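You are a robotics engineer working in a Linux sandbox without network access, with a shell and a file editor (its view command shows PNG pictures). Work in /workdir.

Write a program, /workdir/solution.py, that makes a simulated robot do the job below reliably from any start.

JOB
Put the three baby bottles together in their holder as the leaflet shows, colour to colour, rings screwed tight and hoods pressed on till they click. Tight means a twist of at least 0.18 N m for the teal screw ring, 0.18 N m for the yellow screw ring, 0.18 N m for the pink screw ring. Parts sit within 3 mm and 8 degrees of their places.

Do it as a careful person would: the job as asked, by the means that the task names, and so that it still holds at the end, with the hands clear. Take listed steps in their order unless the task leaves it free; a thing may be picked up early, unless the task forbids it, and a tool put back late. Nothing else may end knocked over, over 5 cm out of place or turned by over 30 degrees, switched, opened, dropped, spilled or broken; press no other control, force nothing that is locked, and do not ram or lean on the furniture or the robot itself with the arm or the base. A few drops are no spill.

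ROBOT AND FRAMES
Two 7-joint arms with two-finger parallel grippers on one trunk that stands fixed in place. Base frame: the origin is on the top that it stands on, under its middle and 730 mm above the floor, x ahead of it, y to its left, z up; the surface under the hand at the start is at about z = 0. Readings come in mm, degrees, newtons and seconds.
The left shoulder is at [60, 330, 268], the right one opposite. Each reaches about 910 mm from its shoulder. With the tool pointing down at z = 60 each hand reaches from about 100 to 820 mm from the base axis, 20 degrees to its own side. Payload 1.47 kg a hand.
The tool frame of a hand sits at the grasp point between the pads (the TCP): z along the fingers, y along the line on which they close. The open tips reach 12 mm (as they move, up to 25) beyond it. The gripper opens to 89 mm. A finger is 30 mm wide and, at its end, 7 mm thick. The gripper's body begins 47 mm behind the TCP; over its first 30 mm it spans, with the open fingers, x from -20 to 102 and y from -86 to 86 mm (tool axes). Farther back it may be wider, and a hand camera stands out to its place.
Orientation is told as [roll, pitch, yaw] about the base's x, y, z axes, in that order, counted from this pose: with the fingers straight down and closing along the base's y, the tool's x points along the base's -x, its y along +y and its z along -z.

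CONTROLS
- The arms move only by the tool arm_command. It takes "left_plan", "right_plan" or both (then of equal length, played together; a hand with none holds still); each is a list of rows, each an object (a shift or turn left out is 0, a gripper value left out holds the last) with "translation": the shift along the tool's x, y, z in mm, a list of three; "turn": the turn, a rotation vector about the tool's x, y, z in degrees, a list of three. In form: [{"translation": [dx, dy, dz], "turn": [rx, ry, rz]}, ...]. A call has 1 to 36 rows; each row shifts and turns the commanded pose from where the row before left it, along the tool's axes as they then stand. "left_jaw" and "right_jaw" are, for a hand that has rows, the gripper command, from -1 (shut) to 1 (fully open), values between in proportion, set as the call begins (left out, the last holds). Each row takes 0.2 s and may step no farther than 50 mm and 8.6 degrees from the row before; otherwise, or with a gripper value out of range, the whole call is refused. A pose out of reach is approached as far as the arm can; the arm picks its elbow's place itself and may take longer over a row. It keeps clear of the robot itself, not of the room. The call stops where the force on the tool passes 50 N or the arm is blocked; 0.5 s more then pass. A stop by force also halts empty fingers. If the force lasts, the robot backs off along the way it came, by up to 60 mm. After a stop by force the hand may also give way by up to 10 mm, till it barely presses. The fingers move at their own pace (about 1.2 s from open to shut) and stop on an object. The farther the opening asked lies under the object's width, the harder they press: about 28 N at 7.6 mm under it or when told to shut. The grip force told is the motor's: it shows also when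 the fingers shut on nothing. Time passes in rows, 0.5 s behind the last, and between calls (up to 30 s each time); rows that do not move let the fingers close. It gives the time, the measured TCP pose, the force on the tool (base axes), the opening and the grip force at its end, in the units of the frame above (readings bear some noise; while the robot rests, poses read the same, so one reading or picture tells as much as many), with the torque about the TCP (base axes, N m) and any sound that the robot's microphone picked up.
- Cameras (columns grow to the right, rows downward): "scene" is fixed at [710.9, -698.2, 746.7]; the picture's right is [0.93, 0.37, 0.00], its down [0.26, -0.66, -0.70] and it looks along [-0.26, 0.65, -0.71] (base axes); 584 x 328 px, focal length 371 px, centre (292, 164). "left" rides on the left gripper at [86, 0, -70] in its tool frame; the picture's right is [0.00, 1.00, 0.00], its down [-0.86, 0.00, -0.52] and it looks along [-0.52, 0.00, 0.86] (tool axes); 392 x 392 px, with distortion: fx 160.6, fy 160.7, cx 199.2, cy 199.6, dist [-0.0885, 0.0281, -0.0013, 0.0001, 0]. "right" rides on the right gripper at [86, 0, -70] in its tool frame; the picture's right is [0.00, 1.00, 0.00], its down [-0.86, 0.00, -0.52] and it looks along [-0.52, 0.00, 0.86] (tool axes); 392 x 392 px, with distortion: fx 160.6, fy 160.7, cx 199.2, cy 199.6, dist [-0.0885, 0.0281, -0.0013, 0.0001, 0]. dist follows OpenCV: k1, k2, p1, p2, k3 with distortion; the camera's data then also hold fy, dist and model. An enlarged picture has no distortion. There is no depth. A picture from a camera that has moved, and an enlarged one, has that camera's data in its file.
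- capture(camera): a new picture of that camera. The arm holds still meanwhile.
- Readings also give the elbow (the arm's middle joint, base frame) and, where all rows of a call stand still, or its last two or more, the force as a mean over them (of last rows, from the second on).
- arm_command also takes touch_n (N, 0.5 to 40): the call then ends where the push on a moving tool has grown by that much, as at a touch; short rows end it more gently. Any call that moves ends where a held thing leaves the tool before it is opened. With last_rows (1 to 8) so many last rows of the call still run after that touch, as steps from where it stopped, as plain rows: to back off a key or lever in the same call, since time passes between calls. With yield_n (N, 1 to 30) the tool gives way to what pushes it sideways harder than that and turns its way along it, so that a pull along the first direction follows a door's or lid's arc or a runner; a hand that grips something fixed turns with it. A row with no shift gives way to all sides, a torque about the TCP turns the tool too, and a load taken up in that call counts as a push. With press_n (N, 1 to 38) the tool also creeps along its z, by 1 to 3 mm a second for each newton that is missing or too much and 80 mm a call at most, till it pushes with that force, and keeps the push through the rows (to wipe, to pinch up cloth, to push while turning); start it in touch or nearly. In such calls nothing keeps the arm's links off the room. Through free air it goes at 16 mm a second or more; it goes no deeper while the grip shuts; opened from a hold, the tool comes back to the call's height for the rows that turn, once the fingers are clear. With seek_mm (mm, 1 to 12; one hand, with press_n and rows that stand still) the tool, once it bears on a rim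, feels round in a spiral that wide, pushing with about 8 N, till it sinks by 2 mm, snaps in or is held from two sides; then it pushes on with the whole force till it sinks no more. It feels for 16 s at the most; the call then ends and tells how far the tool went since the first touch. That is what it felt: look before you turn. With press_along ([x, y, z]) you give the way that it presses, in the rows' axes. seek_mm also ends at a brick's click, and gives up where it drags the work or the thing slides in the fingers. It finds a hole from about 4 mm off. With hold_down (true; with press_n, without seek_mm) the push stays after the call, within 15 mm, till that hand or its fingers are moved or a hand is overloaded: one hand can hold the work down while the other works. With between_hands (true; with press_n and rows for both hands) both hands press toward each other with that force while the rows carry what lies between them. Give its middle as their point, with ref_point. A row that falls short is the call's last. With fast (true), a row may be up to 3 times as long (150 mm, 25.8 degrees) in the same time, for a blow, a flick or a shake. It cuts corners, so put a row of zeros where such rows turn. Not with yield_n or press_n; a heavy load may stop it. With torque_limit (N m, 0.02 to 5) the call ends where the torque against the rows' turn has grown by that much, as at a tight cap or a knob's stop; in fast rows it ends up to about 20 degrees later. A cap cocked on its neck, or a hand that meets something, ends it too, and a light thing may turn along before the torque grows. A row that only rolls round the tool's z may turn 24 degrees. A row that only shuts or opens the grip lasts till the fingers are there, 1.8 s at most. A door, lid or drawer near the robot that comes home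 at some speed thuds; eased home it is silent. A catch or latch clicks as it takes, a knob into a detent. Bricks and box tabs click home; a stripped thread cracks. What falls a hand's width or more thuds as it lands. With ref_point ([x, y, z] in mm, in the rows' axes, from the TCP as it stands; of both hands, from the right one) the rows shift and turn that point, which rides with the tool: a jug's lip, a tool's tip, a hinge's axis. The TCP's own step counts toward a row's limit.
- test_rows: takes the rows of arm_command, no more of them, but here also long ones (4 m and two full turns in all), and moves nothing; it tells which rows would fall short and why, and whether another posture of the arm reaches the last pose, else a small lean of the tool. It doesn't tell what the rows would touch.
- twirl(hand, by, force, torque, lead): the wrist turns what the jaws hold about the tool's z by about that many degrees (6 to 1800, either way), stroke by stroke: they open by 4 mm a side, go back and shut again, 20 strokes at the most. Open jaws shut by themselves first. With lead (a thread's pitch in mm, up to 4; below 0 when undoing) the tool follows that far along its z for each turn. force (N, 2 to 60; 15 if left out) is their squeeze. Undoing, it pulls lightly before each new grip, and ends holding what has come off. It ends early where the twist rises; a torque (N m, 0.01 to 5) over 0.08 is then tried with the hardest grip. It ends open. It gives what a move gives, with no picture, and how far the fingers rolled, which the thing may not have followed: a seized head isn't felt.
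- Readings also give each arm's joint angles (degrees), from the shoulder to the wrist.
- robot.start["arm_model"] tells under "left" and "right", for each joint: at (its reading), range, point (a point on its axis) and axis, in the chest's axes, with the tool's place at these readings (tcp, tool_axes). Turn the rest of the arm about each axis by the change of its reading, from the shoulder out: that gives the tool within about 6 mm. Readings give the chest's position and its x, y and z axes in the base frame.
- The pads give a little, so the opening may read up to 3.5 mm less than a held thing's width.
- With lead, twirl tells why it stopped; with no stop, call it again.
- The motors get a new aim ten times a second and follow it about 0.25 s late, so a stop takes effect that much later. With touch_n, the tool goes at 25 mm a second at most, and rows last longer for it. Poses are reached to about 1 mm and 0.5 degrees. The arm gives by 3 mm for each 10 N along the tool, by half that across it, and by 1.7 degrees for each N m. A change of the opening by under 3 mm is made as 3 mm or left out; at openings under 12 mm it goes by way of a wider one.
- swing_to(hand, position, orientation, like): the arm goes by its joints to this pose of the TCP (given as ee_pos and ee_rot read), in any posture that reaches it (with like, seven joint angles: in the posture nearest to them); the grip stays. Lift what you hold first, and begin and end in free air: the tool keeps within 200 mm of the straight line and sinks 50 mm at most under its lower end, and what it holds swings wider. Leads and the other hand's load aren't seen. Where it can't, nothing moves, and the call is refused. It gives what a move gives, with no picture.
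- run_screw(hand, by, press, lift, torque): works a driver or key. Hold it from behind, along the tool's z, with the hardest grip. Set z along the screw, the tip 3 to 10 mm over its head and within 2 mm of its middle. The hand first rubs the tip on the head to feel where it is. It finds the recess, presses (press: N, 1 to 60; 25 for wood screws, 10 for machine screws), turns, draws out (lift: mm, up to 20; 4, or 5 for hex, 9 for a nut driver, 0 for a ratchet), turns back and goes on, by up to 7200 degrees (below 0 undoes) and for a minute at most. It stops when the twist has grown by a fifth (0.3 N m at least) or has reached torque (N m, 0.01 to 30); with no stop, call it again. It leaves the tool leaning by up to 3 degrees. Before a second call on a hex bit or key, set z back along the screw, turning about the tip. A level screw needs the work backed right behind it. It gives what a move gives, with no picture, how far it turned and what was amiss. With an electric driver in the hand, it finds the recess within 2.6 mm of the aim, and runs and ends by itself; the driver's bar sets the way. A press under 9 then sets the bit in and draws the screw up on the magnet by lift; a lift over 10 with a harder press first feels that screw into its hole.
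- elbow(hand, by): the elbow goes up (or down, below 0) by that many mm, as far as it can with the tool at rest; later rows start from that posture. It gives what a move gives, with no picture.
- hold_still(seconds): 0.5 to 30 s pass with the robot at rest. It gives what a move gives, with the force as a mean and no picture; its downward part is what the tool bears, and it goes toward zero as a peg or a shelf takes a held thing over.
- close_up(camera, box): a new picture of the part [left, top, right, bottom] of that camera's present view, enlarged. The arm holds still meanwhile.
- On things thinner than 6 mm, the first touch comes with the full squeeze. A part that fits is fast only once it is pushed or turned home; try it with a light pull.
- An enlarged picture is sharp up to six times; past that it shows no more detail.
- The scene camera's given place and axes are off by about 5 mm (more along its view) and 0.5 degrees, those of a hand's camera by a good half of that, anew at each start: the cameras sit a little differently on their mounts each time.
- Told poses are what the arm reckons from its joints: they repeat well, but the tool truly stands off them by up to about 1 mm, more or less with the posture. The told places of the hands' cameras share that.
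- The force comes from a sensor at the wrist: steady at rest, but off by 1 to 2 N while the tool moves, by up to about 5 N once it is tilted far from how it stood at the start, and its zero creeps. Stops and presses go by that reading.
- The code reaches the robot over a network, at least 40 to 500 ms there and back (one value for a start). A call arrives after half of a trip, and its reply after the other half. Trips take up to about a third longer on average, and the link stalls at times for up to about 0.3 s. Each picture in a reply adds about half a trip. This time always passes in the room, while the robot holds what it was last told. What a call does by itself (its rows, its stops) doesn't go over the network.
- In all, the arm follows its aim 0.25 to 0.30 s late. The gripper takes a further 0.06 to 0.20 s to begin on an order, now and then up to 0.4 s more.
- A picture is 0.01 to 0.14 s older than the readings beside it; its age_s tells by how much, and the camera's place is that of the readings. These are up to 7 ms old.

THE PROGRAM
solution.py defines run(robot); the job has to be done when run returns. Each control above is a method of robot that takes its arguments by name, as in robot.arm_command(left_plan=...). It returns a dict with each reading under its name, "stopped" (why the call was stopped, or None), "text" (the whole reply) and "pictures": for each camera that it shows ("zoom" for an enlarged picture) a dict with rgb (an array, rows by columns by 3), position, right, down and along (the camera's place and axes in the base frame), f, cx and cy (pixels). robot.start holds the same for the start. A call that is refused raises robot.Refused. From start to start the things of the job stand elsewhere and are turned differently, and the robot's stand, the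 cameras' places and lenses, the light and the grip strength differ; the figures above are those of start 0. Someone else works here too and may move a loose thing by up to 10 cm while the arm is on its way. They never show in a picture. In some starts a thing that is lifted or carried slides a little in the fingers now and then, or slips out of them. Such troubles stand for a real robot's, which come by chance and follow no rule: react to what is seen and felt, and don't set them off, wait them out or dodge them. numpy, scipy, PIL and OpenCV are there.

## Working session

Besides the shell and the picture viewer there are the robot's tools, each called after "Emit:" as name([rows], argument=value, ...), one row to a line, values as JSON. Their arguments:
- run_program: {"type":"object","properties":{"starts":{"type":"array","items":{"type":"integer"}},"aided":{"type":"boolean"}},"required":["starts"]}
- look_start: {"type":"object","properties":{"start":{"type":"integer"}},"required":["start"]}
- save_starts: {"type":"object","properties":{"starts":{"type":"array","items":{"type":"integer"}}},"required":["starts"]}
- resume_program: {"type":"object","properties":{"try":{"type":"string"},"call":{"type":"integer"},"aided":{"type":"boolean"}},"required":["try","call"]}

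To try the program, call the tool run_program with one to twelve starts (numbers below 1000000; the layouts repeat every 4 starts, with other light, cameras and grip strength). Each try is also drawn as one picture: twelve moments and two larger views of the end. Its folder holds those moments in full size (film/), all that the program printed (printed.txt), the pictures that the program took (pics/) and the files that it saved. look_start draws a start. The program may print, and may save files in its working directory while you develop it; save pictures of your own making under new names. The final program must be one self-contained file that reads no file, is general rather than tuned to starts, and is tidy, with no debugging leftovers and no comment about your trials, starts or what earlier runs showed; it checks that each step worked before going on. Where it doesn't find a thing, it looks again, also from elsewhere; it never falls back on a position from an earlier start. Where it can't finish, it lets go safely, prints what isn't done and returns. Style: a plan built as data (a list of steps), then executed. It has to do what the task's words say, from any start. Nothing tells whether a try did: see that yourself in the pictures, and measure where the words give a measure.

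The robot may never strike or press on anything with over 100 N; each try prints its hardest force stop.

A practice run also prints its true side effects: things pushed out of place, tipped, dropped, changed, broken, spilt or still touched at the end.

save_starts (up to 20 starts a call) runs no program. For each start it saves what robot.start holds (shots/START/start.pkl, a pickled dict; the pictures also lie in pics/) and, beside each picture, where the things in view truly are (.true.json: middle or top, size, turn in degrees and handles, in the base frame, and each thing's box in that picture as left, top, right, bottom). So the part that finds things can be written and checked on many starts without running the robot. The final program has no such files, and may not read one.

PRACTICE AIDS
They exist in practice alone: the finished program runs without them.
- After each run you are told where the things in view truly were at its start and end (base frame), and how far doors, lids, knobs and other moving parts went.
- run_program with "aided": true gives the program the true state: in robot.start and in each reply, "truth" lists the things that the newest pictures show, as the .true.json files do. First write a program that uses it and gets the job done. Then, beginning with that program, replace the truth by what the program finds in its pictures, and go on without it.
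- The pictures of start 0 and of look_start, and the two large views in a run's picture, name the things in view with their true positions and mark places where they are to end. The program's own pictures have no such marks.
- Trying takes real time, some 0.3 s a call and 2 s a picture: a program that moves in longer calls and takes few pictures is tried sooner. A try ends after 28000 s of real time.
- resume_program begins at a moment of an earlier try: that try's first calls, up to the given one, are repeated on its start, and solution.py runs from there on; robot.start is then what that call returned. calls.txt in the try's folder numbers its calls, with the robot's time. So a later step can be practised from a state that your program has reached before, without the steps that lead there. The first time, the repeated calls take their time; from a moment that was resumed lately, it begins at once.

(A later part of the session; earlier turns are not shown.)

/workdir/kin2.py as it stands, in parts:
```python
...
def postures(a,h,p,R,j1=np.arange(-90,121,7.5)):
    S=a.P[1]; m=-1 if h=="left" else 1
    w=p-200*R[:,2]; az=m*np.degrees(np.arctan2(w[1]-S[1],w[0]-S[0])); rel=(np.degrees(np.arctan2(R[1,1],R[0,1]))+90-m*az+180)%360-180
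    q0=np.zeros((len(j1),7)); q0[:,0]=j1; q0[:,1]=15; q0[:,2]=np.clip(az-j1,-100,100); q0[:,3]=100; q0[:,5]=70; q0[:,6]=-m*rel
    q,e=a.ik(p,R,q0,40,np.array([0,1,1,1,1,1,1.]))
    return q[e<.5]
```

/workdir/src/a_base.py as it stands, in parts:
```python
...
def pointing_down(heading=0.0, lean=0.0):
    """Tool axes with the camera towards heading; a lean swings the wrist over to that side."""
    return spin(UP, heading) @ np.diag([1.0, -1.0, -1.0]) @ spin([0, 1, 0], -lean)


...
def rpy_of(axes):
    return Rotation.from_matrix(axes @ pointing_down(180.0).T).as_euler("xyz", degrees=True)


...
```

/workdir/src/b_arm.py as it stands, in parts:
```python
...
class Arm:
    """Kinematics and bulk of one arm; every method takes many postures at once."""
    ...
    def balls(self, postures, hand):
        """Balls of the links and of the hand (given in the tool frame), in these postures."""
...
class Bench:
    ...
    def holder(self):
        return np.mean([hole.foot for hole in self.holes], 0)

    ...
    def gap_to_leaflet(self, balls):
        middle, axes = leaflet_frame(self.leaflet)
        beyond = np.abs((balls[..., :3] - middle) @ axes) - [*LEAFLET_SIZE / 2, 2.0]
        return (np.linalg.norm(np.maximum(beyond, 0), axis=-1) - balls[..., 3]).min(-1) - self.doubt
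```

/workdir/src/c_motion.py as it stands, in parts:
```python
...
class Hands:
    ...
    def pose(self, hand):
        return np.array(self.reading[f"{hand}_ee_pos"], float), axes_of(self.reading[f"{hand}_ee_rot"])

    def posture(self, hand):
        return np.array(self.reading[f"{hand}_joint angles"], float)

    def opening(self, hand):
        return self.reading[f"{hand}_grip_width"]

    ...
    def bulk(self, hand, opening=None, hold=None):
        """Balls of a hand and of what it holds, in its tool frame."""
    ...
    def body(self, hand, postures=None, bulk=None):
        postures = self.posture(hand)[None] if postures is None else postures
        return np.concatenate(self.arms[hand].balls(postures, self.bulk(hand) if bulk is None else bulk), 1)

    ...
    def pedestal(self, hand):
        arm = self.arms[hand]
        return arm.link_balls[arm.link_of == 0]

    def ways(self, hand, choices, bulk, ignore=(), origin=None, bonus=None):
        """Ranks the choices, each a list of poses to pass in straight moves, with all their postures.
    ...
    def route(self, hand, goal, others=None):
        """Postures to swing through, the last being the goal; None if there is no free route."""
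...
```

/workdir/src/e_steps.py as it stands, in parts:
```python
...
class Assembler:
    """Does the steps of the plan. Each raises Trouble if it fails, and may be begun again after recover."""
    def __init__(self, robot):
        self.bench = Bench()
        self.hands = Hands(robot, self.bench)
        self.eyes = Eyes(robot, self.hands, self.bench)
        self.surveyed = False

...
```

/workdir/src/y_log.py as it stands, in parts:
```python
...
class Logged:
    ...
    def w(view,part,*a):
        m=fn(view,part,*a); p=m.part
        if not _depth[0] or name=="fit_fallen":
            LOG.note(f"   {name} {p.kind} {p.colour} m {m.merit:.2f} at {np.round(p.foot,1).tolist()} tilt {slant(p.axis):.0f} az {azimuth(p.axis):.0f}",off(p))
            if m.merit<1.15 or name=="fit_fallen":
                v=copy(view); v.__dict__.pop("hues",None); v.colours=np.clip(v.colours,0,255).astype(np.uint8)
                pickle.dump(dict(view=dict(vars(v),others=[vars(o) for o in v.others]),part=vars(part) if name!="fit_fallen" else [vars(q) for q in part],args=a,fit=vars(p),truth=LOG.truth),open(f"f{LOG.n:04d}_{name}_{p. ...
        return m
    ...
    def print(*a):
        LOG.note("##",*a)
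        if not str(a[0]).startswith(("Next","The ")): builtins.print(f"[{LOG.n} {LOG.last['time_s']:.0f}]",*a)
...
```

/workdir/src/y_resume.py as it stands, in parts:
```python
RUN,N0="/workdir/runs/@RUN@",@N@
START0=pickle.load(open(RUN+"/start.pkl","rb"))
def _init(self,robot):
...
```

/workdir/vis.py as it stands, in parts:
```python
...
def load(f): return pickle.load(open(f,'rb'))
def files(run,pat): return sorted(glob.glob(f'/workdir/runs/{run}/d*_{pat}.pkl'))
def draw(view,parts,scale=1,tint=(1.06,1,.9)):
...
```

Emit:
run_program(starts=[4,5,6,7,8,9,10,11], aided=true)

```text
start 4: the program ran to its end; ended at 965 s after 638 calls; force stops 0; side effects: none; picture: runs/031_start4/film.png
truly, at the start (base frame, mm): bottle holder middle [439.0, -38.0, 26.0], turned 90.0 degrees; teal vented bottle middle [382.0, -337.0, 57.0], turned 90.0 degrees; vent tube middle [492.0, -253.0, 43.0], turned 90.0 degrees; bottle nipple middle [365.0, 178.0, 29.0], turned 90.0 degrees; yellow vented bottle middle [381.0, -422.0, 57.0], turned 90.0 degrees; vent tube middle [492.0, -338.0, 43.0], turned 90.0 degrees; bottle nipple middle [366.0, 263.0, 29.0], turned 90.0 degrees; pink vented bottle middle [382.0, -252.0, 57.0], turned 90.0 degrees; vent tube middle [491.0, -423.0, 43.0], turned 90.0 degrees; bottle nipple middle [366.0, 348.0, 29.0], turned 90.0 degrees; teal screw ring middle [451.0, 347.0, 20.0], turned 0.0 degrees; teal bottle hood middle [540.0, 176.0, 33.0], turned 0.0 degrees; yellow screw ring middle [450.0, 177.0, 20.0], turned 0.0 degrees; yellow bottle hood middle [541.0, 261.0, 33.0], turned 0.0 degrees; pink screw ring middle [451.0, 262.0, 20.0], turned 0.0 degrees; pink bottle hood middle [541.0, 346.0, 33.0],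 turned 0.0 degrees
truly, at the end (base frame, mm): bottle holder middle [439.0, -38.0, 26.0], turned 90.0 degrees; teal vented bottle middle [439.0, -124.0, 63.0], turned 57.0 degrees; bottle nipple middle [439.0, -124.0, 135.0], turned 74.0 degrees; yellow vented bottle middle [439.0, -37.0, 63.0], turned -117.0 degrees; bottle nipple middle [439.0, -37.0, 135.0], turned -150.0 degrees; pink vented bottle middle [441.0, 49.0, 63.0], turned 157.0 degrees; bottle nipple middle [441.0, 49.0, 135.0], turned -1.0 degrees; teal screw ring middle [439.0, -124.0, 111.0], turned -11.0 degrees; teal bottle hood middle [439.0, -124.0, 137.0], turned -46.0 degrees; yellow screw ring middle [439.0, -37.0, 111.0], turned 116.0 degrees; yellow bottle hood middle [439.0, -37.0, 137.0], turned -30.0 degrees; pink screw ring middle [441.0, 49.0, 111.0], turned 61.0 degrees; pink bottle hood middle [441.0, 49.0, 137.0], turned -60.0 degrees; grey project board middle [479.0, -38.0, 23.0], turned 90.0 degrees; baby bottle leaflet middle [162.0, -47.0, 133.0], turned 92.0 degrees; toddler t-shirt middle [342.0, -638.0, 35.0], its own corners (two of the hem, then the upper outer ends) [[435.0, -614.0, 4.0], [342.0, -608.0, 1.0], [266.0, -573.0, 3.0], [374.0, -734.0, 1.0]], the middle of its top edge [251.0, -679.0, 9.0], 22% lying open
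[71 105] Trouble: the right hand stopped: stopped (right hand): the held thing left the tool; the commanded pose is now the measured one.
[87 132] Trouble: the right hand stopped: stopped in row 3 (right hand): the held thing left the tool; the commanded pose is now the measured one.
[117 187] Trouble: the pink bottle is not where it was.
[130 211] Trouble: the pink bottle is not where it was.
[143 234] Trouble: the pink bottle is not where it was.
[420 648] Trouble: the right hand stopped: stopped in row 1 (right hand): the held thing left the tool; the commanded pose is now the measured one.
[465 723] Trouble: the left hand stopped: stopped (left hand): the held thing left the tool; the commanded pose is now the measured one.
[638 965] All three bottles are put together.
[638 965] real: 1512 s, cpu 74 s

start 5: the program ran to its end; ended at 945 s after 611 calls; force stops 0; side effects: none; picture: runs/031_start5/film.png
truly, at the start (base frame, mm): bottle holder middle [431.0, 17.0, 26.0], turned 91.0 degrees; teal vented bottle middle [379.0, -283.0, 57.0], turned 91.0 degrees; vent tube middle [489.0, -197.0, 43.0], turned 91.0 degrees; bottle nipple middle [354.0, 232.0, 29.0], turned 91.0 degrees; yellow vented bottle middle [380.0, -368.0, 57.0], turned 91.0 degrees; vent tube middle [489.0, -282.0, 43.0], turned 91.0 degrees; bottle nipple middle [353.0, 317.0, 29.0], turned 91.0 degrees; pink vented bottle middle [379.0, -198.0, 57.0], turned 91.0 degrees; vent tube middle [490.0, -367.0, 43.0], turned 91.0 degrees; bottle nipple middle [352.0, 402.0, 29.0], turned 91.0 degrees; teal screw ring middle [437.0, 402.0, 20.0], turned 1.0 degrees; teal bottle hood middle [529.0, 233.0, 33.0], turned 1.0 degrees; yellow screw ring middle [439.0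, 232.0, 20.0], turned 1.0 degrees; yellow bottle hood middle [528.0, 318.0, 33.0], turned 1.0 degrees; pink screw ring middle [438.0, 317.0, 20.0], turned 1.0 degrees; pink bottle hood middle [527.0, 403.0, 33.0], turned 1.0 degrees
truly, at the end (base frame, mm): bottle holder middle [431.0, 18.0, 26.0], turned 90.0 degrees; teal vented bottle middle [431.0, -69.0, 63.0], turned 9.0 degrees; yellow vented bottle middle [432.0, 17.0, 63.0], turned 126.0 degrees; pink vented bottle middle [430.0, 103.0, 63.0], turned 77.0 degrees; bottle nipple middle [430.0, 102.0, 135.0], turned 87.0 degrees; teal screw ring middle [431.0, -69.0, 111.0], turned -156.0 degrees; teal bottle hood middle [431.0, -69.0, 137.0], turned -45.0 degrees; yellow screw ring middle [432.0, 17.0, 111.0], turned -7.0 degrees; yellow bottle hood middle [432.0, 17.0, 137.0], turned -29.0 degrees; pink screw ring middle [430.0, 103.0, 111.0], turned -50.0 degrees; pink bottle hood middle [430.0, 103.0, 137.0], turned -61.0 degrees; grey project board middle [471.0, 18.0, 23.0], turned 91.0 degrees; baby bottle leaflet middle [159.0, -19.0, 133.0], turned 90.0 degrees; toddler t-shirt middle [342.0, -638.0, 35.0], its own corners (two of the hem, then the upper outer ends) [[435.0, -614.0, 4.0], [342.0, -608.0, 1.0], [266.0, -573.0, 3.0], [374.0, -734.0, 1.0]], the middle of its top edge [251.0, -679.0, 9.0], 22% lying open
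[11 11] Trouble: no free way was found.
[22 31] Trouble: no free way was found.
[136 201] Trouble: the right hand stopped: stopped in row 5 (right hand): the held thing left the tool; the commanded pose is now the measured one.
[157 230] Trouble: the vent for the yellow bottle has shifted in the fingers.
[190 286] Trouble: the left hand stopped: stopped in row 5 (left hand): the held thing left the tool; the commanded pose is now the measured one.
[259 381] Trouble: the nipple for the pink bottle is not where it was.
[272 402] Trouble: the fingers did not shut on the nipple for the pink bottle.
[285 427] Trouble: the fingers did not shut on the nipple for the pink bottle.
[611 945] All three bottles are put together.
[611 945] real: 1481 s, cpu 86 s

start 6: the program ran to its end; ended at 208 s after 160 calls; force stops 0; side effects: none; picture: runs/031_start6/film.png
truly, at the start (base frame, mm): bottle holder middle [404.0, -66.0, 26.0], turned 135.0 degrees; teal vented bottle middle [577.0, -317.0, 57.0], turned 135.0 degrees; vent tube middle [595.0, -180.0, 43.0], turned 135.0 degrees; bottle nipple middle [200.0, 34.0, 29.0], turned 135.0 degrees; yellow vented bottle middle [637.0, -378.0, 57.0], turned 135.0 degrees; vent tube middle [655.0, -240.0, 43.0], turned 135.0 degrees; bottle nipple middle [140.0, 94.0, 29.0], turned 135.0 degrees; pink vented bottle middle [517.0, -257.0, 57.0], turned 135.0 degrees; vent tube middle [715.0, -300.0, 43.0], turned 135.0 degrees; bottle nipple middle [80.0, 154.0, 29.0], turned 135.0 degrees; teal screw ring middle [140.0, 214.0, 20.0], turned 45.0 degrees; teal bottle hood middle [324.0, 157.0, 33.0], turned 45.0 degrees; yellow screw ring middle [260.0, 94.0, 20.0], turned 45.0 degrees; yellow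 bottle hood middle [264.0, 217.0, 33.0], turned 45.0 degrees; pink screw ring middle [200.0, 154.0, 20.0], turned 45.0 degrees; pink bottle hood middle [204.0, 278.0, 33.0], turned 45.0 degrees
truly, at the end (base frame, mm): bottle holder middle [404.0, -66.0, 26.0], turned 135.0 degrees; teal vented bottle middle [465.0, -127.0, 63.0], turned 174.0 degrees; vent tube middle [465.0, -127.0, 85.0], turned 180.0 degrees; bottle nipple middle [200.0, 34.0, 29.0], turned 135.0 degrees; yellow vented bottle middle [404.0, -65.0, 63.0], turned -135.0 degrees; vent tube middle [404.0, -65.0, 85.0], turned -150.0 degrees; bottle nipple middle [140.0, 94.0, 29.0], turned 135.0 degrees; pink vented bottle middle [344.0, -5.0, 63.0], turned 150.0 degrees; vent tube middle [355.0, 124.0, 22.0], turned -115.0 degrees; bottle nipple middle [80.0, 154.0, 29.0], turned 135.0 degrees; teal screw ring middle [140.0, 214.0, 20.0], turned 45.0 degrees; teal bottle hood middle [319.0, 167.0, 33.0], turned 40.0 degrees; yellow screw ring middle [260.0, 94.0, 20.0], turned 45.0 degrees; yellow bottle hood middle [264.0, 217.0, 33.0], turned 45.0 degrees; pink screw ring middle [200.0, 154.0, 20.0], turned 45.0 degrees; pink bottle hood middle [204.0, 278.0, 33.0], turned 45.0 degrees
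[142 179] Trouble: the right hand stopped: stopped (right hand): the held thing left the tool; the commanded pose is now the measured one.
[158 203] Trouble: neither hand can bring the vent for the pink bottle to its place.
[159 206] Trouble: neither hand can bring the vent for the pink bottle to its place.
[159 206] Trouble: neither hand can bring the vent for the pink bottle to its place.
[159 206] Trouble: neither hand can bring the vent for the pink bottle to its place.
[159 206] Trouble: neither hand can bring the vent for the pink bottle to its place.
[159 206] Trouble: neither hand can bring the vent for the pink bottle to its place.
[159 206] Trouble: neither hand can bring the vent for the pink bottle to its place.
[159 206] Trouble: neither hand can bring the vent for the pink bottle to its place.
[159 206] Trouble: neither hand can bring the vent for the pink bottle to its place.
[160 208] Not done: put a vent into the pink bottle; set a nipple on the teal bottle; set a nipple on the yellow bottle; set a nipple on the pink bottle; set the teal ring on; screw the teal ring down; tighten the teal ring; set the yellow ring on; screw the yellow ring down; tighten the yellow ring; set the pink ring on; screw the pink ring down; tighten the pink ring; set the teal hood on; press the teal hood till it clicks; set the yellow hood on; press the yellow hood till it clicks; set the pink hood on; press the pink hood till it clicks.
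[160 208] real: 299 s, cpu 31 s

start 7: the program ran to its end; ended at 885 s after 561 calls; force stops 0; side effects: none; picture: runs/031_start7/film.png
truly, at the start (base frame, mm): bottle holder middle [443.0, 129.0, 26.0], turned 89.0 degrees; teal vented bottle middle [383.0, -170.0, 57.0], turned 89.0 degrees; vent tube middle [494.0, -87.0, 43.0], turned 89.0 degrees; bottle nipple middle [371.0, 345.0, 29.0], turned 89.0 degrees; yellow vented bottle middle [382.0, -255.0, 57.0], turned 89.0 degrees; vent tube middle [493.0, -172.0, 43.0], turned 89.0 degrees; bottle nipple middle [373.0, 430.0, 29.0], turned 89.0 degrees; pink vented bottle middle [384.0, -85.0, 57.0], turned 89.0 degrees; vent tube middle [492.0, -257.0, 43.0], turned 89.0 degrees; bottle nipple middle [374.0, 515.0, 29.0], turned 89.0 degrees; teal screw ring middle [459.0, 514.0, 20.0], turned -1.0 degrees; teal bottle hood middle [546.0, 343.0, 33.0], turned -1.0 degrees; yellow screw ring middle [456.0, 344.0, 20.0], turned -1.0 degrees; yellow bottle hood middle [548.0, 428.0, 33.0], turned -1.0 degrees; pink screw ring middle [458.0, 429.0, 20.0], turned -1.0 degrees; pink bottle hood middle [549.0, 513.0, 33.0], turned -1.0 degrees
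truly, at the end (base frame, mm): bottle holder middle [444.0, 129.0, 26.0], turned 89.0 degrees; teal vented bottle middle [443.0, 42.0, 63.0], turned 115.0 degrees; yellow vented bottle middle [444.0, 128.0, 63.0], turned 114.0 degrees; vent tube middle [444.0, 128.0, 85.0], turned 88.0 degrees; bottle nipple middle [444.0, 128.0, 135.0], turned 9.0 degrees; pink vented bottle middle [447.0, 215.0, 63.0], turned -125.0 degrees; vent tube middle [447.0, 215.0, 85.0], turned -112.0 degrees; bottle nipple middle [447.0, 214.0, 135.0], turned 81.0 degrees; teal screw ring middle [443.0, 42.0, 111.0], turned -102.0 degrees; teal bottle hood middle [443.0, 42.0, 137.0], turned -16.0 degrees; yellow screw ring middle [444.0, 128.0, 111.0], turned -87.0 degrees; yellow bottle hood middle [444.0, 128.0, 137.0], turned -151.0 degrees; pink screw ring middle [447.0, 215.0, 111.0], turned 41.0 degrees; pink bottle hood middle [447.0, 215.0, 137.0], turned -121.0 degrees; grey project board middle [483.0, 129.0, 23.0], turned 89.0 degrees; baby bottle leaflet middle [171.0, -24.0, 133.0], turned 94.0 degrees
[50 70] Trouble: the yellow bottle is not where it was.
[183 271] Trouble: the left hand stopped: stopped in row 2 (left hand): the held thing left the tool; the commanded pose is now the measured one.
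[418 668] Trouble: the left hand stopped: stopped in row 2 (left hand): the held thing left the tool; the commanded pose is now the measured one.
[561 885] All three bottles are put together.
[561 885] real: 1473 s, cpu 50 s

start 8: the program ran to its end; ended at 854 s after 511 calls; force stops 0; side effects: none; picture: runs/031_start8/film.png
truly, at the start (base frame, mm): bottle holder middle [439.0, -38.0, 26.0], turned 90.0 degrees; teal vented bottle middle [382.0, -337.0, 57.0], turned 90.0 degrees; vent tube middle [492.0, -253.0, 43.0], turned 90.0 degrees; bottle nipple middle [365.0, 178.0, 29.0], turned 90.0 degrees; yellow vented bottle middle [381.0, -422.0, 57.0], turned 90.0 degrees; vent tube middle [492.0, -338.0, 43.0], turned 90.0 degrees; bottle nipple middle [366.0, 263.0, 29.0], turned 90.0 degrees; pink vented bottle middle [382.0, -252.0, 57.0], turned 90.0 degrees; vent tube middle [491.0, -423.0, 43.0], turned 90.0 degrees; bottle nipple middle [366.0, 348.0, 29.0], turned 90.0 degrees; teal screw ring middle [451.0, 347.0, 20.0], turned 0.0 degrees; teal bottle hood middle [540.0, 176.0, 33.0], turned 0.0 degrees; yellow screw ring middle [450.0, 177.0, 20.0], turned 0.0 degrees; yellow bottle hood middle [541.0, 261.0, 33.0], turned 0.0 degrees; pink screw ring middle [451.0, 262.0, 20.0], turned 0.0 degrees; pink bottle hood middle [541.0, 346.0, 33.0], turned 0.0 degrees
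truly, at the end (base frame, mm): bottle holder middle [439.0, -38.0, 26.0], turned 90.0 degrees; teal vented bottle middle [438.0, -123.0, 63.0], turned 55.0 degrees; vent tube middle [438.0, -123.0, 85.0], turned 55.0 degrees; bottle nipple middle [438.0, -123.0, 135.0], turned 83.0 degrees; yellow vented bottle middle [439.0, -38.0, 63.0], turned 115.0 degrees; vent tube middle [439.0, -37.0, 85.0], turned 100.0 degrees; pink vented bottle middle [440.0, 47.0, 63.0], turned 73.0 degrees; vent tube middle [440.0, 48.0, 85.0], turned 147.0 degrees; teal screw ring middle [438.0, -123.0, 111.0], turned -12.0 degrees; teal bottle hood middle [438.0, -123.0, 137.0], turned -46.0 degrees; yellow screw ring middle [439.0, -38.0, 111.0], turned -17.0 degrees; yellow bottle hood middle [439.0, -38.0, 137.0], turned -30.0 degrees; pink screw ring middle [440.0, 47.0, 111.0], turned -56.0 degrees; pink bottle hood middle [440.0, 47.0, 137.0], turned -60.0 degrees; grey project board middle [479.0, -38.0, 23.0], turned 90.0 degrees; baby bottle leaflet middle [162.0, -47.0, 133.0], turned 92.0 degrees
[511 854] All three bottles are put together.
[511 854] real: 1403 s, cpu 38 s

start 9: the program ran to its end; ended at 248 s after 111 calls; force stops 0; side effects: none; picture: runs/031_start9/film.png
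truly, at the start (base frame, mm): bottle holder middle [431.0, 17.0, 26.0], turned 91.0 degrees; teal vented bottle middle [379.0, -283.0, 57.0], turned 91.0 degrees; vent tube middle [489.0, -197.0, 43.0], turned 91.0 degrees; bottle nipple middle [354.0, 232.0, 29.0], turned 91.0 degrees; yellow vented bottle middle [380.0, -368.0, 57.0], turned 91.0 degrees; vent tube middle [489.0, -282.0, 43.0], turned 91.0 degrees; bottle nipple middle [353.0, 317.0, 29.0], turned 91.0 degrees; pink vented bottle middle [379.0, -198.0, 57.0], turned 91.0 degrees; vent tube middle [490.0, -367.0, 43.0], turned 91.0 degrees; bottle nipple middle [352.0, 402.0, 29.0], turned 91.0 degrees; teal screw ring middle [437.0, 402.0, 20.0], turned 1.0 degrees; teal bottle hood middle [529.0, 233.0, 33.0], turned 1.0 degrees; yellow screw ring middle [439.0, 232.0, 20.0], turned 1.0 degrees; yellow bottle hood middle [528.0, 318.0, 33.0], turned 1.0 degrees; pink screw ring middle [438.0, 317.0, 20.0], turned 1.0 degrees; pink bottle hood middle [527.0, 403.0, 33.0], turned 1.0 degrees
truly, at the end (base frame, mm): bottle holder middle [431.0, 17.0, 26.0], turned 91.0 degrees; teal vented bottle middle [379.0, -283.0, 57.0], turned 91.0 degrees; vent tube middle [489.0, -197.0, 43.0], turned 91.0 degrees; bottle nipple middle [354.0, 232.0, 29.0], turned 91.0 degrees; yellow vented bottle middle [380.0, -368.0, 57.0], turned 91.0 degrees; vent tube middle [489.0, -282.0, 43.0], turned 91.0 degrees; bottle nipple middle [353.0, 317.0, 29.0], turned 91.0 degrees; pink vented bottle middle [379.0, -198.0, 57.0], turned 91.0 degrees; vent tube middle [490.0, -367.0, 43.0], turned 91.0 degrees; bottle nipple middle [352.0, 402.0, 29.0], turned 91.0 degrees; teal screw ring middle [437.0,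 402.0, 20.0], turned 1.0 degrees; teal bottle hood middle [529.0, 233.0, 33.0], turned 1.0 degrees; yellow screw ring middle [439.0, 232.0, 20.0], turned 1.0 degrees; yellow bottle hood middle [528.0, 318.0, 33.0], turned 1.0 degrees; pink screw ring middle [438.0, 317.0, 20.0], turned 1.0 degrees; pink bottle hood middle [527.0, 403.0, 33.0], turned 1.0 degrees
[11 15] Trouble: no free way was found.
[22 40] Trouble: no free way was found.
[33 66] Trouble: no free way was found.
[44 90] Trouble: no free way was found.
[55 115] Trouble: no free way was found.
[66 140] Trouble: no free way was found.
[77 165] Trouble: no free way was found.
[88 190] Trouble: no free way was found.
[99 215] Trouble: no free way was found.
[110 238] Trouble: no free way was found.
[111 247] Not done: find the parts; stand the teal bottle in its hole; stand the yellow bottle in its hole; stand the pink bottle in its hole; put a vent into the teal bottle; put a vent into the yellow bottle; put a vent into the pink bottle; set a nipple on the teal bottle; set a nipple on the yellow bottle; set a nipple on the pink bottle; set the teal ring on; screw the teal ring down; tighten the teal ring; set the yellow ring on; screw the yellow ring down; tighten the yellow ring; set the pink ring on; screw the pink ring down; tighten the pink ring; set the teal hood on; press the teal hood till it clicks; set the yellow hood on; press the yellow hood till it clicks; set the pink hood on; press the pink hood till it clicks.
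[111 247] real: 344 s, cpu 115 s

start 10: the program ran to its end; ended at 823 s after 496 calls; force stops 0; side effects: none; picture: runs/031_start10/film.png
truly, at the start (base frame, mm): bottle holder middle [404.0, -66.0, 26.0], turned 135.0 degrees; teal vented bottle middle [577.0, -317.0, 57.0], turned 135.0 degrees; vent tube middle [595.0, -180.0, 43.0], turned 135.0 degrees; bottle nipple middle [200.0, 34.0, 29.0], turned 135.0 degrees; yellow vented bottle middle [637.0, -378.0, 57.0], turned 135.0 degrees; vent tube middle [655.0, -240.0, 43.0], turned 135.0 degrees; bottle nipple middle [140.0, 94.0, 29.0], turned 135.0 degrees; pink vented bottle middle [517.0, -257.0, 57.0], turned 135.0 degrees; vent tube middle [715.0, -300.0, 43.0], turned 135.0 degrees; bottle nipple middle [80.0, 154.0, 29.0], turned 135.0 degrees; teal screw ring middle [140.0, 214.0, 20.0], turned 45.0 degrees; teal bottle hood middle [324.0, 157.0, 33.0], turned 45.0 degrees; yellow screw ring middle [260.0, 94.0, 20.0], turned 45.0 degrees; yellow bottle hood middle [264.0, 217.0, 33.0], turned 45.0 degrees; pink screw ring middle [200.0, 154.0, 20.0], turned 45.0 degrees; pink bottle hood middle [204.0, 278.0, 33.0], turned 45.0 degrees
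truly, at the end (base frame, mm): bottle holder middle [405.0, -66.0, 26.0], turned 135.0 degrees; teal vented bottle middle [466.0, -127.0, 63.0], turned 134.0 degrees; bottle nipple middle [466.0, -127.0, 135.0], turned 107.0 degrees; yellow vented bottle middle [406.0, -66.0, 63.0], turned 146.0 degrees; bottle nipple middle [406.0, -66.0, 135.0], turned 40.0 degrees; pink vented bottle middle [346.0, -5.0, 63.0], turned -161.0 degrees; teal screw ring middle [466.0, -127.0, 111.0], turned -41.0 degrees; teal bottle hood middle [466.0, -127.0, 137.0], turned 15.0 degrees; yellow screw ring middle [406.0, -66.0, 111.0], turned 28.0 degrees; yellow bottle hood middle [406.0, -66.0, 137.0], turned -105.0 degrees; pink screw ring middle [346.0, -5.0, 111.0], turned -20.0 degrees; pink bottle hood middle [346.0, -5.0, 137.0], turned -75.0 degrees; grey project board middle [433.0, -38.0, 23.0], turned 135.0 degrees; baby bottle leaflet middle [250.0, -276.0, 133.0], turned 138.0 degrees
[496 823] All three bottles are put together.
[496 823] real: 1377 s, cpu 41 s

start 11: the program ran to its end; ended at 852 s after 581 calls; force stops 0; side effects: none; picture: runs/031_start11/film.png
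truly, at the start (base frame, mm): bottle holder middle [443.0, 129.0, 26.0], turned 89.0 degrees; teal vented bottle middle [383.0, -170.0, 57.0], turned 89.0 degrees; vent tube middle [494.0, -87.0, 43.0], turned 89.0 degrees; bottle nipple middle [371.0, 345.0, 29.0], turned 89.0 degrees; yellow vented bottle middle [382.0, -255.0, 57.0], turned 89.0 degrees; vent tube middle [493.0, -172.0, 43.0], turned 89.0 degrees; bottle nipple middle [373.0, 430.0, 29.0], turned 89.0 degrees; pink vented bottle middle [384.0, -85.0, 57.0], turned 89.0 degrees; vent tube middle [492.0, -257.0, 43.0], turned 89.0 degrees; bottle nipple middle [374.0, 515.0, 29.0], turned 89.0 degrees; teal screw ring middle [459.0, 514.0, 20.0], turned -1.0 degrees; teal bottle hood middle [546.0, 343.0, 33.0], turned -1.0 degrees; yellow screw ring middle [456.0, 344.0, 20.0], turned -1.0 degrees; yellow bottle hood middle [548.0, 428.0, 33.0], turned -1.0 degrees; pink screw ring middle [458.0, 429.0, 20.0], turned -1.0 degrees; pink bottle hood middle [549.0, 513.0, 33.0], turned -1.0 degrees
truly, at the end (base frame, mm): bottle holder middle [443.0, 130.0, 26.0], turned 89.0 degrees; teal vented bottle middle [441.0, 45.0, 63.0], turned 116.0 degrees; bottle nipple middle [441.0, 44.0, 135.0], turned 62.0 degrees; yellow vented bottle middle [443.0, 131.0, 63.0], turned 140.0 degrees; bottle nipple middle [443.0, 130.0, 135.0], turned -9.0 degrees; pink vented bottle middle [446.0, 216.0, 63.0], turned 70.0 degrees; bottle nipple middle [446.0, 216.0, 135.0], turned -8.0 degrees; teal screw ring middle [441.0, 45.0, 111.0], turned -96.0 degrees; teal bottle hood middle [441.0, 45.0, 137.0], turned -16.0 degrees; yellow screw ring middle [443.0, 131.0, 111.0], turned 95.0 degrees; yellow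 bottle hood middle [443.0, 131.0, 137.0], turned -151.0 degrees; pink screw ring middle [446.0, 216.0, 111.0], turned -62.0 degrees; pink bottle hood middle [446.0, 216.0, 137.0], turned -91.0 degrees; grey project board middle [483.0, 129.0, 23.0], turned 89.0 degrees; baby bottle leaflet middle [171.0, -24.0, 133.0], turned 94.0 degrees
[288 400] Trouble: the left hand stopped: stopped (left hand): the held thing left the tool; the commanded pose is now the measured one.
[581 852] All three bottles are put together.
[581 852] real: 1401 s, cpu 54 s
```

```bash
cd /workdir; head -34 runs/031_start9/log.txt | cut -c1-200; echo; head -14 runs/031_start5/log.txt | cut -c1-200; grep "leaflet" runs/031_start*/log.txt | cut -c1-260
```

```text
## Next: find the parts.
1 close_up scene 
2 close_up scene 
3 close_up scene 
4 close_up scene 
   scan for 18 found 18 
5 [10] r swing  p[433.4,26.6,170.4] r[-0.1,0.2,-15.0] F[0.3,-0.1,0.1] M[0.03,0.04,0.0] w88.8 g0.0 J[41,12,3,112,-1,56,-121]  
6 capture right 
7 close_up right 
8 [13] r arm_c {plan: 4} p[433.3,26.4,170.0] r[-0.2,0.0,-105.1] F[0.0,0.1,0.3] M[-0.02,0.01,0.0] w88.8 g0.0 J[47,12,-3,112,1,56,-32]  
9 close_up right 
10 [15] r arm_c {plan: 4} p[433.6,26.4,170.2] r[-0.2,0.0,164.8] F[0.4,0.0,0.0] M[0.0,0.06,0.01] w88.8 g0.1 J[53,12,-10,112,3,56,57]  
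11 close_up right 
## Trouble: no free way was found.
## Next: find the parts.
12 close_up scene 
13 close_up scene 
14 close_up scene 
15 close_up scene 
   scan for 18 found 17 
16 [34] r swing  p[433.5,26.3,169.8] r[0.0,0.0,-90.0] F[0.2,0.2,0.0] M[-0.02,0.02,-0.01] w88.8 g0.1 J[50,12,-6,112,2,56,-48]  
17 capture right 
18 close_up right 
19 [38] r arm_c {plan: 4} p[433.3,26.7,169.8] r[-0.1,-0.1,179.7] F[0.3,0.3,0.1] M[-0.05,0.04,0.0] w88.8 g0.1 J[56,12,-13,112,3,56,42]  
20 close_up right 
21 [40] r arm_c {plan: 4} p[433.4,26.6,170.0] r[0.0,-0.1,89.8] F[0.3,0.2,0.0] M[-0.04,0.06,0.0] w88.8 g0.1 J[66,13,-24,112,6,56,129]  
22 close_up right 
## Trouble: no free way was found.
## Next: find the parts.
23 close_up scene 
24 close_up scene 
25 close_up scene 
26 close_up scene 
   scan for 18 found 17 

## Next: find the parts.
1 close_up scene 
2 close_up scene 
3 close_up scene 
4 close_up scene 
   scan for 18 found 18 
5 [7] r swing  p[420.8,19.5,170.3] r[0.1,0.0,-15.1] F[-0.1,0.4,-0.1] M[-0.07,-0.01,0.02] w88.7 g0.1 J[48,10,-4,115,1,55,-121]  
6 capture right 
7 close_up right 
8 [9] r arm_c {plan: 4} p[420.5,19.6,170.0] r[0.1,-0.1,-105.1] F[0.3,0.3,0.0] M[-0.05,0.04,0.02] w88.7 g0.0 J[52,10,-8,115,2,55,-32]  
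9 close_up right 
10 [11] r arm_c {plan: 4} p[420.6,19.4,169.9] r[0.1,-0.1,164.9] F[0.1,0.2,-0.1] M[-0.04,0.02,0.01] w88.7 g0.0 J[61,10,-18,115,4,56,56]  
11 close_up right 
## Trouble: no free way was found.
runs/031_start10/log.txt:   leaflet [315.9, -205.7, 48.0] errors {'scene': [0.52, -0.48, 0.21, -0.13, 0.13, -0.1], 'right': [1.04, 0.49, 4.35, 0.03, -0.05, -0.04], 'left': [0.24, -1.15, 1.11, -0.32, 0.2, 0.11]}
runs/031_start11/log.txt:   leaflet [274.3, -21.0, 4.0] errors {'scene': [0.25, -0.91, 7.71, -0.12, 0.12, 0.22], 'right': [-2.06, 1.21, 3.76, -0.16, -0.21, -0.05], 'left': [2.4, 1.51, -2.53, -0.21, -0.29, -0.26]}
runs/031_start4/log.txt:   leaflet [262.7, -47.0, 2.5] errors {'scene': [-1.17, -1.71, -0.94, 0.49, 0.0, -0.01], 'right': [-0.13, -1.52, 3.68, 0.22, -0.2, -0.13], 'left': [0.16, -1.24, 1.1, 0.04, -0.13, -0.09]}
runs/031_start5/log.txt:   leaflet [256.7, -20.7, 0.0] errors {'scene': [0.07, 0.12, -2.88, -0.2, 0.17, 0.19], 'right': [2.49, -3.72, -2.28, -0.41, -0.05, -0.09], 'left': [-3.47, 1.71, -0.33, -0.21, -0.01, 0.1]}
runs/031_start6/log.txt:   leaflet [319.3, -202.7, 48.5] errors {'scene': [-0.42, -1.14, -1.29, 0.29, 0.1, -0.1], 'right': [-0.63, -0.82, 0.89, -0.05, 0.06, 0.05], 'left': [1.54, -0.62, 2.91, 0.05, 0.21, 0.08]}
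runs/031_start7/log.txt:   leaflet [272.2, -12.1, 5.0] errors {'scene': [2.39, -2.69, -4.93, -0.25, 0.49, 0.09], 'right': [-1.13, -4.39, -3.49, -0.25, 0.01, 0.04], 'left': [3.55, -2.94, -2.1, -0.3, -0.06, -0.13]}
runs/031_start8/log.txt:   leaflet [262.6, -47.3, 2.0] errors {'scene': [-1.58, 2.47, -7.79, -0.38, -0.21, -0.18], 'right': [-1.71, 1.82, -7.54, -0.15, -0.07, -0.01], 'left': [0.62, 0.62, -4.72, -0.08, 0.01, 0.0]}
```

```bash
cd /workdir; cat > off.py <<'E'
"""offline planning harness: load(run, call) gives an Assembler in the saved state"""
import sys,os,re,glob,json,pickle,time,numpy as np,importlib.util
def module():
    src="\n".join(open(f"/workdir/src/{f}.py").read() for f in "a_base b_arm c_motion d_view d_find d_eyes e_steps".split())
    open("/tmp/sol.py","w").write(src)
    spec=importlib.util.spec_from_file_location("sol","/tmp/sol.py"); S=importlib.util.module_from_spec(spec); sys.modules["sol"]=S; spec.loader.exec_module(S); return S
S=module()
class Kin:
    class Refused(Exception): pass
    def __init__(s,start):
        s.start=start; s.A={h:S.Arm(start,h) for h in S.HANDS}; s.q={h:np.array(start[h+"_joint angles"],float) for h in S.HANDS}; s.w={h:88.8 for h in S.HANDS}; s.log=[]
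    def reply(s):
        r=dict(stopped=None,text="")
        for h in S.HANDS:
            p,R=s.A[h].pose(s.q[h]); r.update({h+"_ee_pos":p.tolist(),h+"_ee_rot":S.rpy_of(R).tolist(),h+"_joint angles":s.q[h].tolist(),h+"_grip_width":s.w[h]})
        return r
    def swing_to(s,hand,position,orientation,like):
        s.q[hand]=np.array(like); s.log.append((hand,np.round(like).tolist())); return s.reply()
def load(run,call,state=None):
    d=f"/workdir/runs/{run}"; K=Kin(pickle.load(open(d+"/start.pkl","rb"))); A=S.Assembler(K)
    f=state or max(g for g in glob.glob(d+"/s[0-9]*.pkl") if int(g[-8:-4])<=call); D=pickle.load(open(f,"rb"))
    for p,v in zip(A.bench.parts,D["parts"]): vars(p).update(v)
    vars(A.bench).update(D["bench"]); A.eyes.errors=D["errors"]; A.eyes.tints=D["tints"]; A.surveyed=D["surveyed"]
    for l in open(d+"/log.txt"):
        m=re.match(r"(\d+) \[\d+\] (\w) .* w([\d.]+) g.* J(\[[^]]*\])",l)
        if m and int(m[1])<=call:
            h="left" if m[2]=="l" else "right"; K.q[h]=np.array(json.loads(m[4]),float); K.w[h]=float(m[3])
    sync(A,K); return A,K
def sync(A,K):
    A.hands.reading=K.reply(); A.hands.aim={h:A.hands.pose(h) for h in S.HANDS}
np.set_printoptions(precision=1,suppress=True,linewidth=170)
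E
cat > /tmp/t.py <<'E'
from off import *
for run in ("031_start5","031_start4","031_start7","031_start10"):
  A,K=load(run,0,sorted(glob.glob(f"runs/{run}/s[0-9]*.pkl"))[3 if "t5" in run else 1]); H=A.hands; B=A.bench
  for doubt in (8,15,25):
    B.doubt=doubt
    for z in (170,220):
        ch=[[(np.r_[B.holder[:2], z], S.pointing_down(heading - turn)) for turn in range(0, 181, 45)] for heading in S.HEADINGS]
        print(run,doubt,z,[(h,len(w),round(w[0].merit) if w else None, round(float(B.gap_to_leaflet(H.body(h))[0]))) for h in S.HANDS for w in [H.ways(h,ch,H.bulk(h))]])
E
PYTHONPATH=. python3 /tmp/t.py
```

```text
Traceback (most recent call last):
  File "/tmp/t.py", line 1, in <module>
    from off import *
  File "/workdir/off.py", line 7, in <module>
    S=module()
  File "/workdir/off.py", line 6, in module
    spec=importlib.util.spec_from_file_location("sol","/tmp/sol.py"); S=importlib.util.module_from_spec(spec); sys.modules["sol"]=S; spec.loader.exec_module(S); return S
                                                                                                                                     ~~~~~~~~~~~~~~~~~~~~~~~^^^
  File "/tmp/sol.py", line 12, in <module>
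    import cv2
ModuleNotFoundError: No module named 'cv2'
```

```bash
cd /workdir; echo "PP=$PYTHONPATH"; cat > py.sh <<'E'
#!/bin/bash
cd /workdir; PYTHONPATH=/workdir:$PYTHONPATH exec python3 "$@"
E
chmod +x py.sh; ./py.sh /tmp/t.py
```

```text
031_start5 8 170 [('left', 164, 22, 28), ('right', 100, 22, 51)]
031_start5 8 220 [('left', 160, 22, 28), ('right', 99, 23, 51)]
031_start5 15 170 [('left', 106, 21, 21), ('right', 100, 22, 44)]
031_start5 15 220 [('left', 114, 21, 21), ('right', 88, 22, 44)]
031_start5 25 170 [('left', 95, 21, 11), ('right', 89, 21, 34)]
031_start5 25 220 [('left', 103, 21, 11), ('right', 88, 21, 34)]
031_start4 8 170 [('left', 133, 21, 75), ('right', 107, 21, 38)]
031_start4 8 220 [('left', 132, 21, 75), ('right', 105, 21, 38)]
031_start4 15 170 [('left', 133, 21, 68), ('right', 97, 13, 31)]
031_start4 15 220 [('left', 132, 21, 68), ('right', 105, 14, 31)]
031_start4 25 170 [('left', 133, 20, 58), ('right', 87, 3, 21)]
031_start4 25 220 [('left', 132, 21, 58), ('right', 85, 3, 21)]
031_start7 8 170 [('left', 164, 21, 50), ('right', 102, 23, 73)]
031_start7 8 220 [('left', 164, 21, 50), ('right', 100, 23, 73)]
031_start7 15 170 [('left', 164, 20, 43), ('right', 91, 23, 66)]
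031_start7 15 220 [('left', 164, 20, 43), ('right', 89, 23, 66)]
031_start7 25 170 [('left', 112, 20, 33), ('right', 91, 22, 56)]
031_start7 25 220 [('left', 112, 20, 33), ('right', 89, 23, 56)]
031_start10 8 170 [('left', 144, 19, 353), ('right', 92, 23, 59)]
031_start10 8 220 [('left', 142, 19, 353), ('right', 95, 23, 59)]
031_start10 15 170 [('left', 144, 19, 346), ('right', 92, 22, 52)]
031_start10 15 220 [('left', 142, 19, 346), ('right', 85, 23, 52)]
031_start10 25 170 [('left', 144, 19, 336), ('right', 82, 22, 42)]
031_start10 25 220 [('left', 142, 19, 336), ('right', 85, 22, 42)]
```

```bash
cd /workdir; cat > /tmp/t.py <<'E'
from off import *
run="031_start5"
A,K=load(run,11,sorted(glob.glob(f"runs/{run}/s[0-9]*.pkl"))[1]); H=A.hands; B=A.bench
print(B.leaflet,B.doubt,K.q)
h="left"; arm=H.arms[h]
for j in range(-120,121,10):
    q=K.q[h].copy(); q[0]=j; l,_=arm.balls(q[None],np.zeros((1,4)))
    print(j,[round(float(B.gap_to_leaflet(l[:,arm.link_of==k])[0]+B.doubt)) for k in (1,2,3,4)],end="; ")
ch=[[(np.r_[B.holder[:2], 170], S.pointing_down(heading - turn)) for turn in range(0, 181, 45)] for heading in S.HEADINGS]
W=H.ways(h,ch,H.bulk(h))
print()
for w in W[:12]: 
    t=time.time(); r=H.route(h,w.postures[0],H.pedestal("right")); print(round(w.merit,1),w.postures[0],r,round(time.time()-t,1))
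E
./py.sh /tmp/t.py; grep -E " l swing" runs/031_start5/log.txt | head -8 | cut -c1-200
```

```text
[252.7 -19.6   1. ] 8.0 {'left': array([-50. , -22.9,  15.2, 125.7,   6. ,  76.6, 142.7]), 'right': array([ 61.,  10., -18., 115.,   4.,  56.,  56.])}
-120 [102, 99, 176, 259]; -110 [102, 98, 174, 260]; -100 [102, 98, 175, 262]; -90 [96, 88, 177, 264]; -80 [88, 76, 180, 268]; -70 [81, 63, 185, 272]; -60 [74, 48, 192, 276]; -50 [67, 37, 199, 281]; -40 [62, 31, 207, 286]; -30 [59, 28, 215, 291]; -20 [57, 31, 223, 296]; -10 [57, 30, 232, 300]; 0 [60, 28, 239, 294]; 10 [63, 32, 247, 288]; 20 [69, 43, 253, 284]; 30 [75, 57, 259, 281]; 40 [82, 72, 263, 279]; 50 [90, 89, 267, 280]; 60 [98, 103, 269, 282]; 70 [102, 115, 270, 285]; 80 [102, 126, 270, 291]; 90 [102, 137, 269, 297]; 100 [101, 146, 266, 302]; 110 [101, 154, 262, 297]; 120 [101, 157, 257, 291]; 
21.2 [ 50.    6.6 -10.2 119.    1.4  54.4 129.1] None 0.7
21.2 [ 50.    6.6 -10.2 119.    1.4  54.4 114.1] None 0.7
21.2 [ 50.    6.6 -10.2 119.    1.4  54.4  99.1] None 0.7
21.2 [ 50.    6.6 -10.2 119.    1.4  54.4  84.1] None 0.7
21.2 [ 50.    6.6 -10.2 119.    1.4  54.4  69.1] None 0.7
21.2 [ 50.    6.7 -10.2 119.    1.4  54.4  54.1] None 0.7
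20.9 [ 60.    7.  -20.5 119.    3.   54.5 127.9] None 0.7
20.9 [ 60.    7.  -20.5 119.    3.   54.5 112.9] None 0.7
20.9 [ 60.    7.  -20.5 119.    3.   54.5  97.9] None 0.7
20.9 [ 60.    7.  -20.5 119.    3.   54.5  82.9] None 0.7
20.9 [ 60.    7.  -20.5 119.    3.   54.5  67.9] None 0.7
20.9 [ 60.    7.  -20.5 119.    3.   54.5  52.9] None 0.7
35 [58] l swing  p[430.7,16.9,169.7] r[-0.1,0.1,-89.9] F[0.1,0.0,-0.3] M[0.0,0.03,0.01] w88.7 g0.1 J[47,7,-7,119,1,55,130] want [50,7,-10,119,1,54,129]  
44 [70] l swing  p[438.9,297.8,300.7] r[-0.2,0.2,90.2] F[0.0,0.1,0.1] M[0.0,0.02,0.01] w88.7 g0.1 J[38,-22,-28,124,-11,76,-75]  
91 [140] l swing  p[409.1,467.3,368.3] r[5.9,10.4,123.4] F[0.1,-0.2,0.0] M[0.03,0.02,0.0] w88.7 g0.1 J[15,-20,-35,110,0,90,-75]  
142 [210] l swing  p[402.0,11.0,330.2] r[0.0,0.0,15.3] F[0.0,0.1,-0.1] M[-0.01,0.02,0.0] w88.7 g0.1 J[47,-2,-4,103,0,80,-122]  
144 [215] l swing  p[427.2,23.5,200.0] r[0.2,0.0,119.7] F[0.1,0.0,-0.1] M[0.0,0.03,0.0] w88.7 g0.0 J[44,3,-4,118,0,59,-21] want [40,3,0,118,0,59,-20]  
146 [219] l swing  p[406.8,62.1,171.2] r[0.2,0.0,119.8] F[0.1,0.0,-0.1] M[0.01,0.03,0.01] w88.7 g0.1 J[42,-2,-5,129,0,53,-23]  
154 [229] l swing  p[391.0,56.4,222.2] r[-0.1,-5.9,134.9] F[0.3,0.0,-0.3] M[0.02,0.06,0.01] w38.4 g25.4 J[42,-3,-2,120,-1,69,-5]  
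162 [239] l swing  p[566.5,-82.9,170.7] r[-0.2,55.0,90.0] F[-0.1,-0.1,-0.3] M[-0.02,0.02,0.01] w38.4 g26.1 J[28,28,0,103,76,48,-116]  
```

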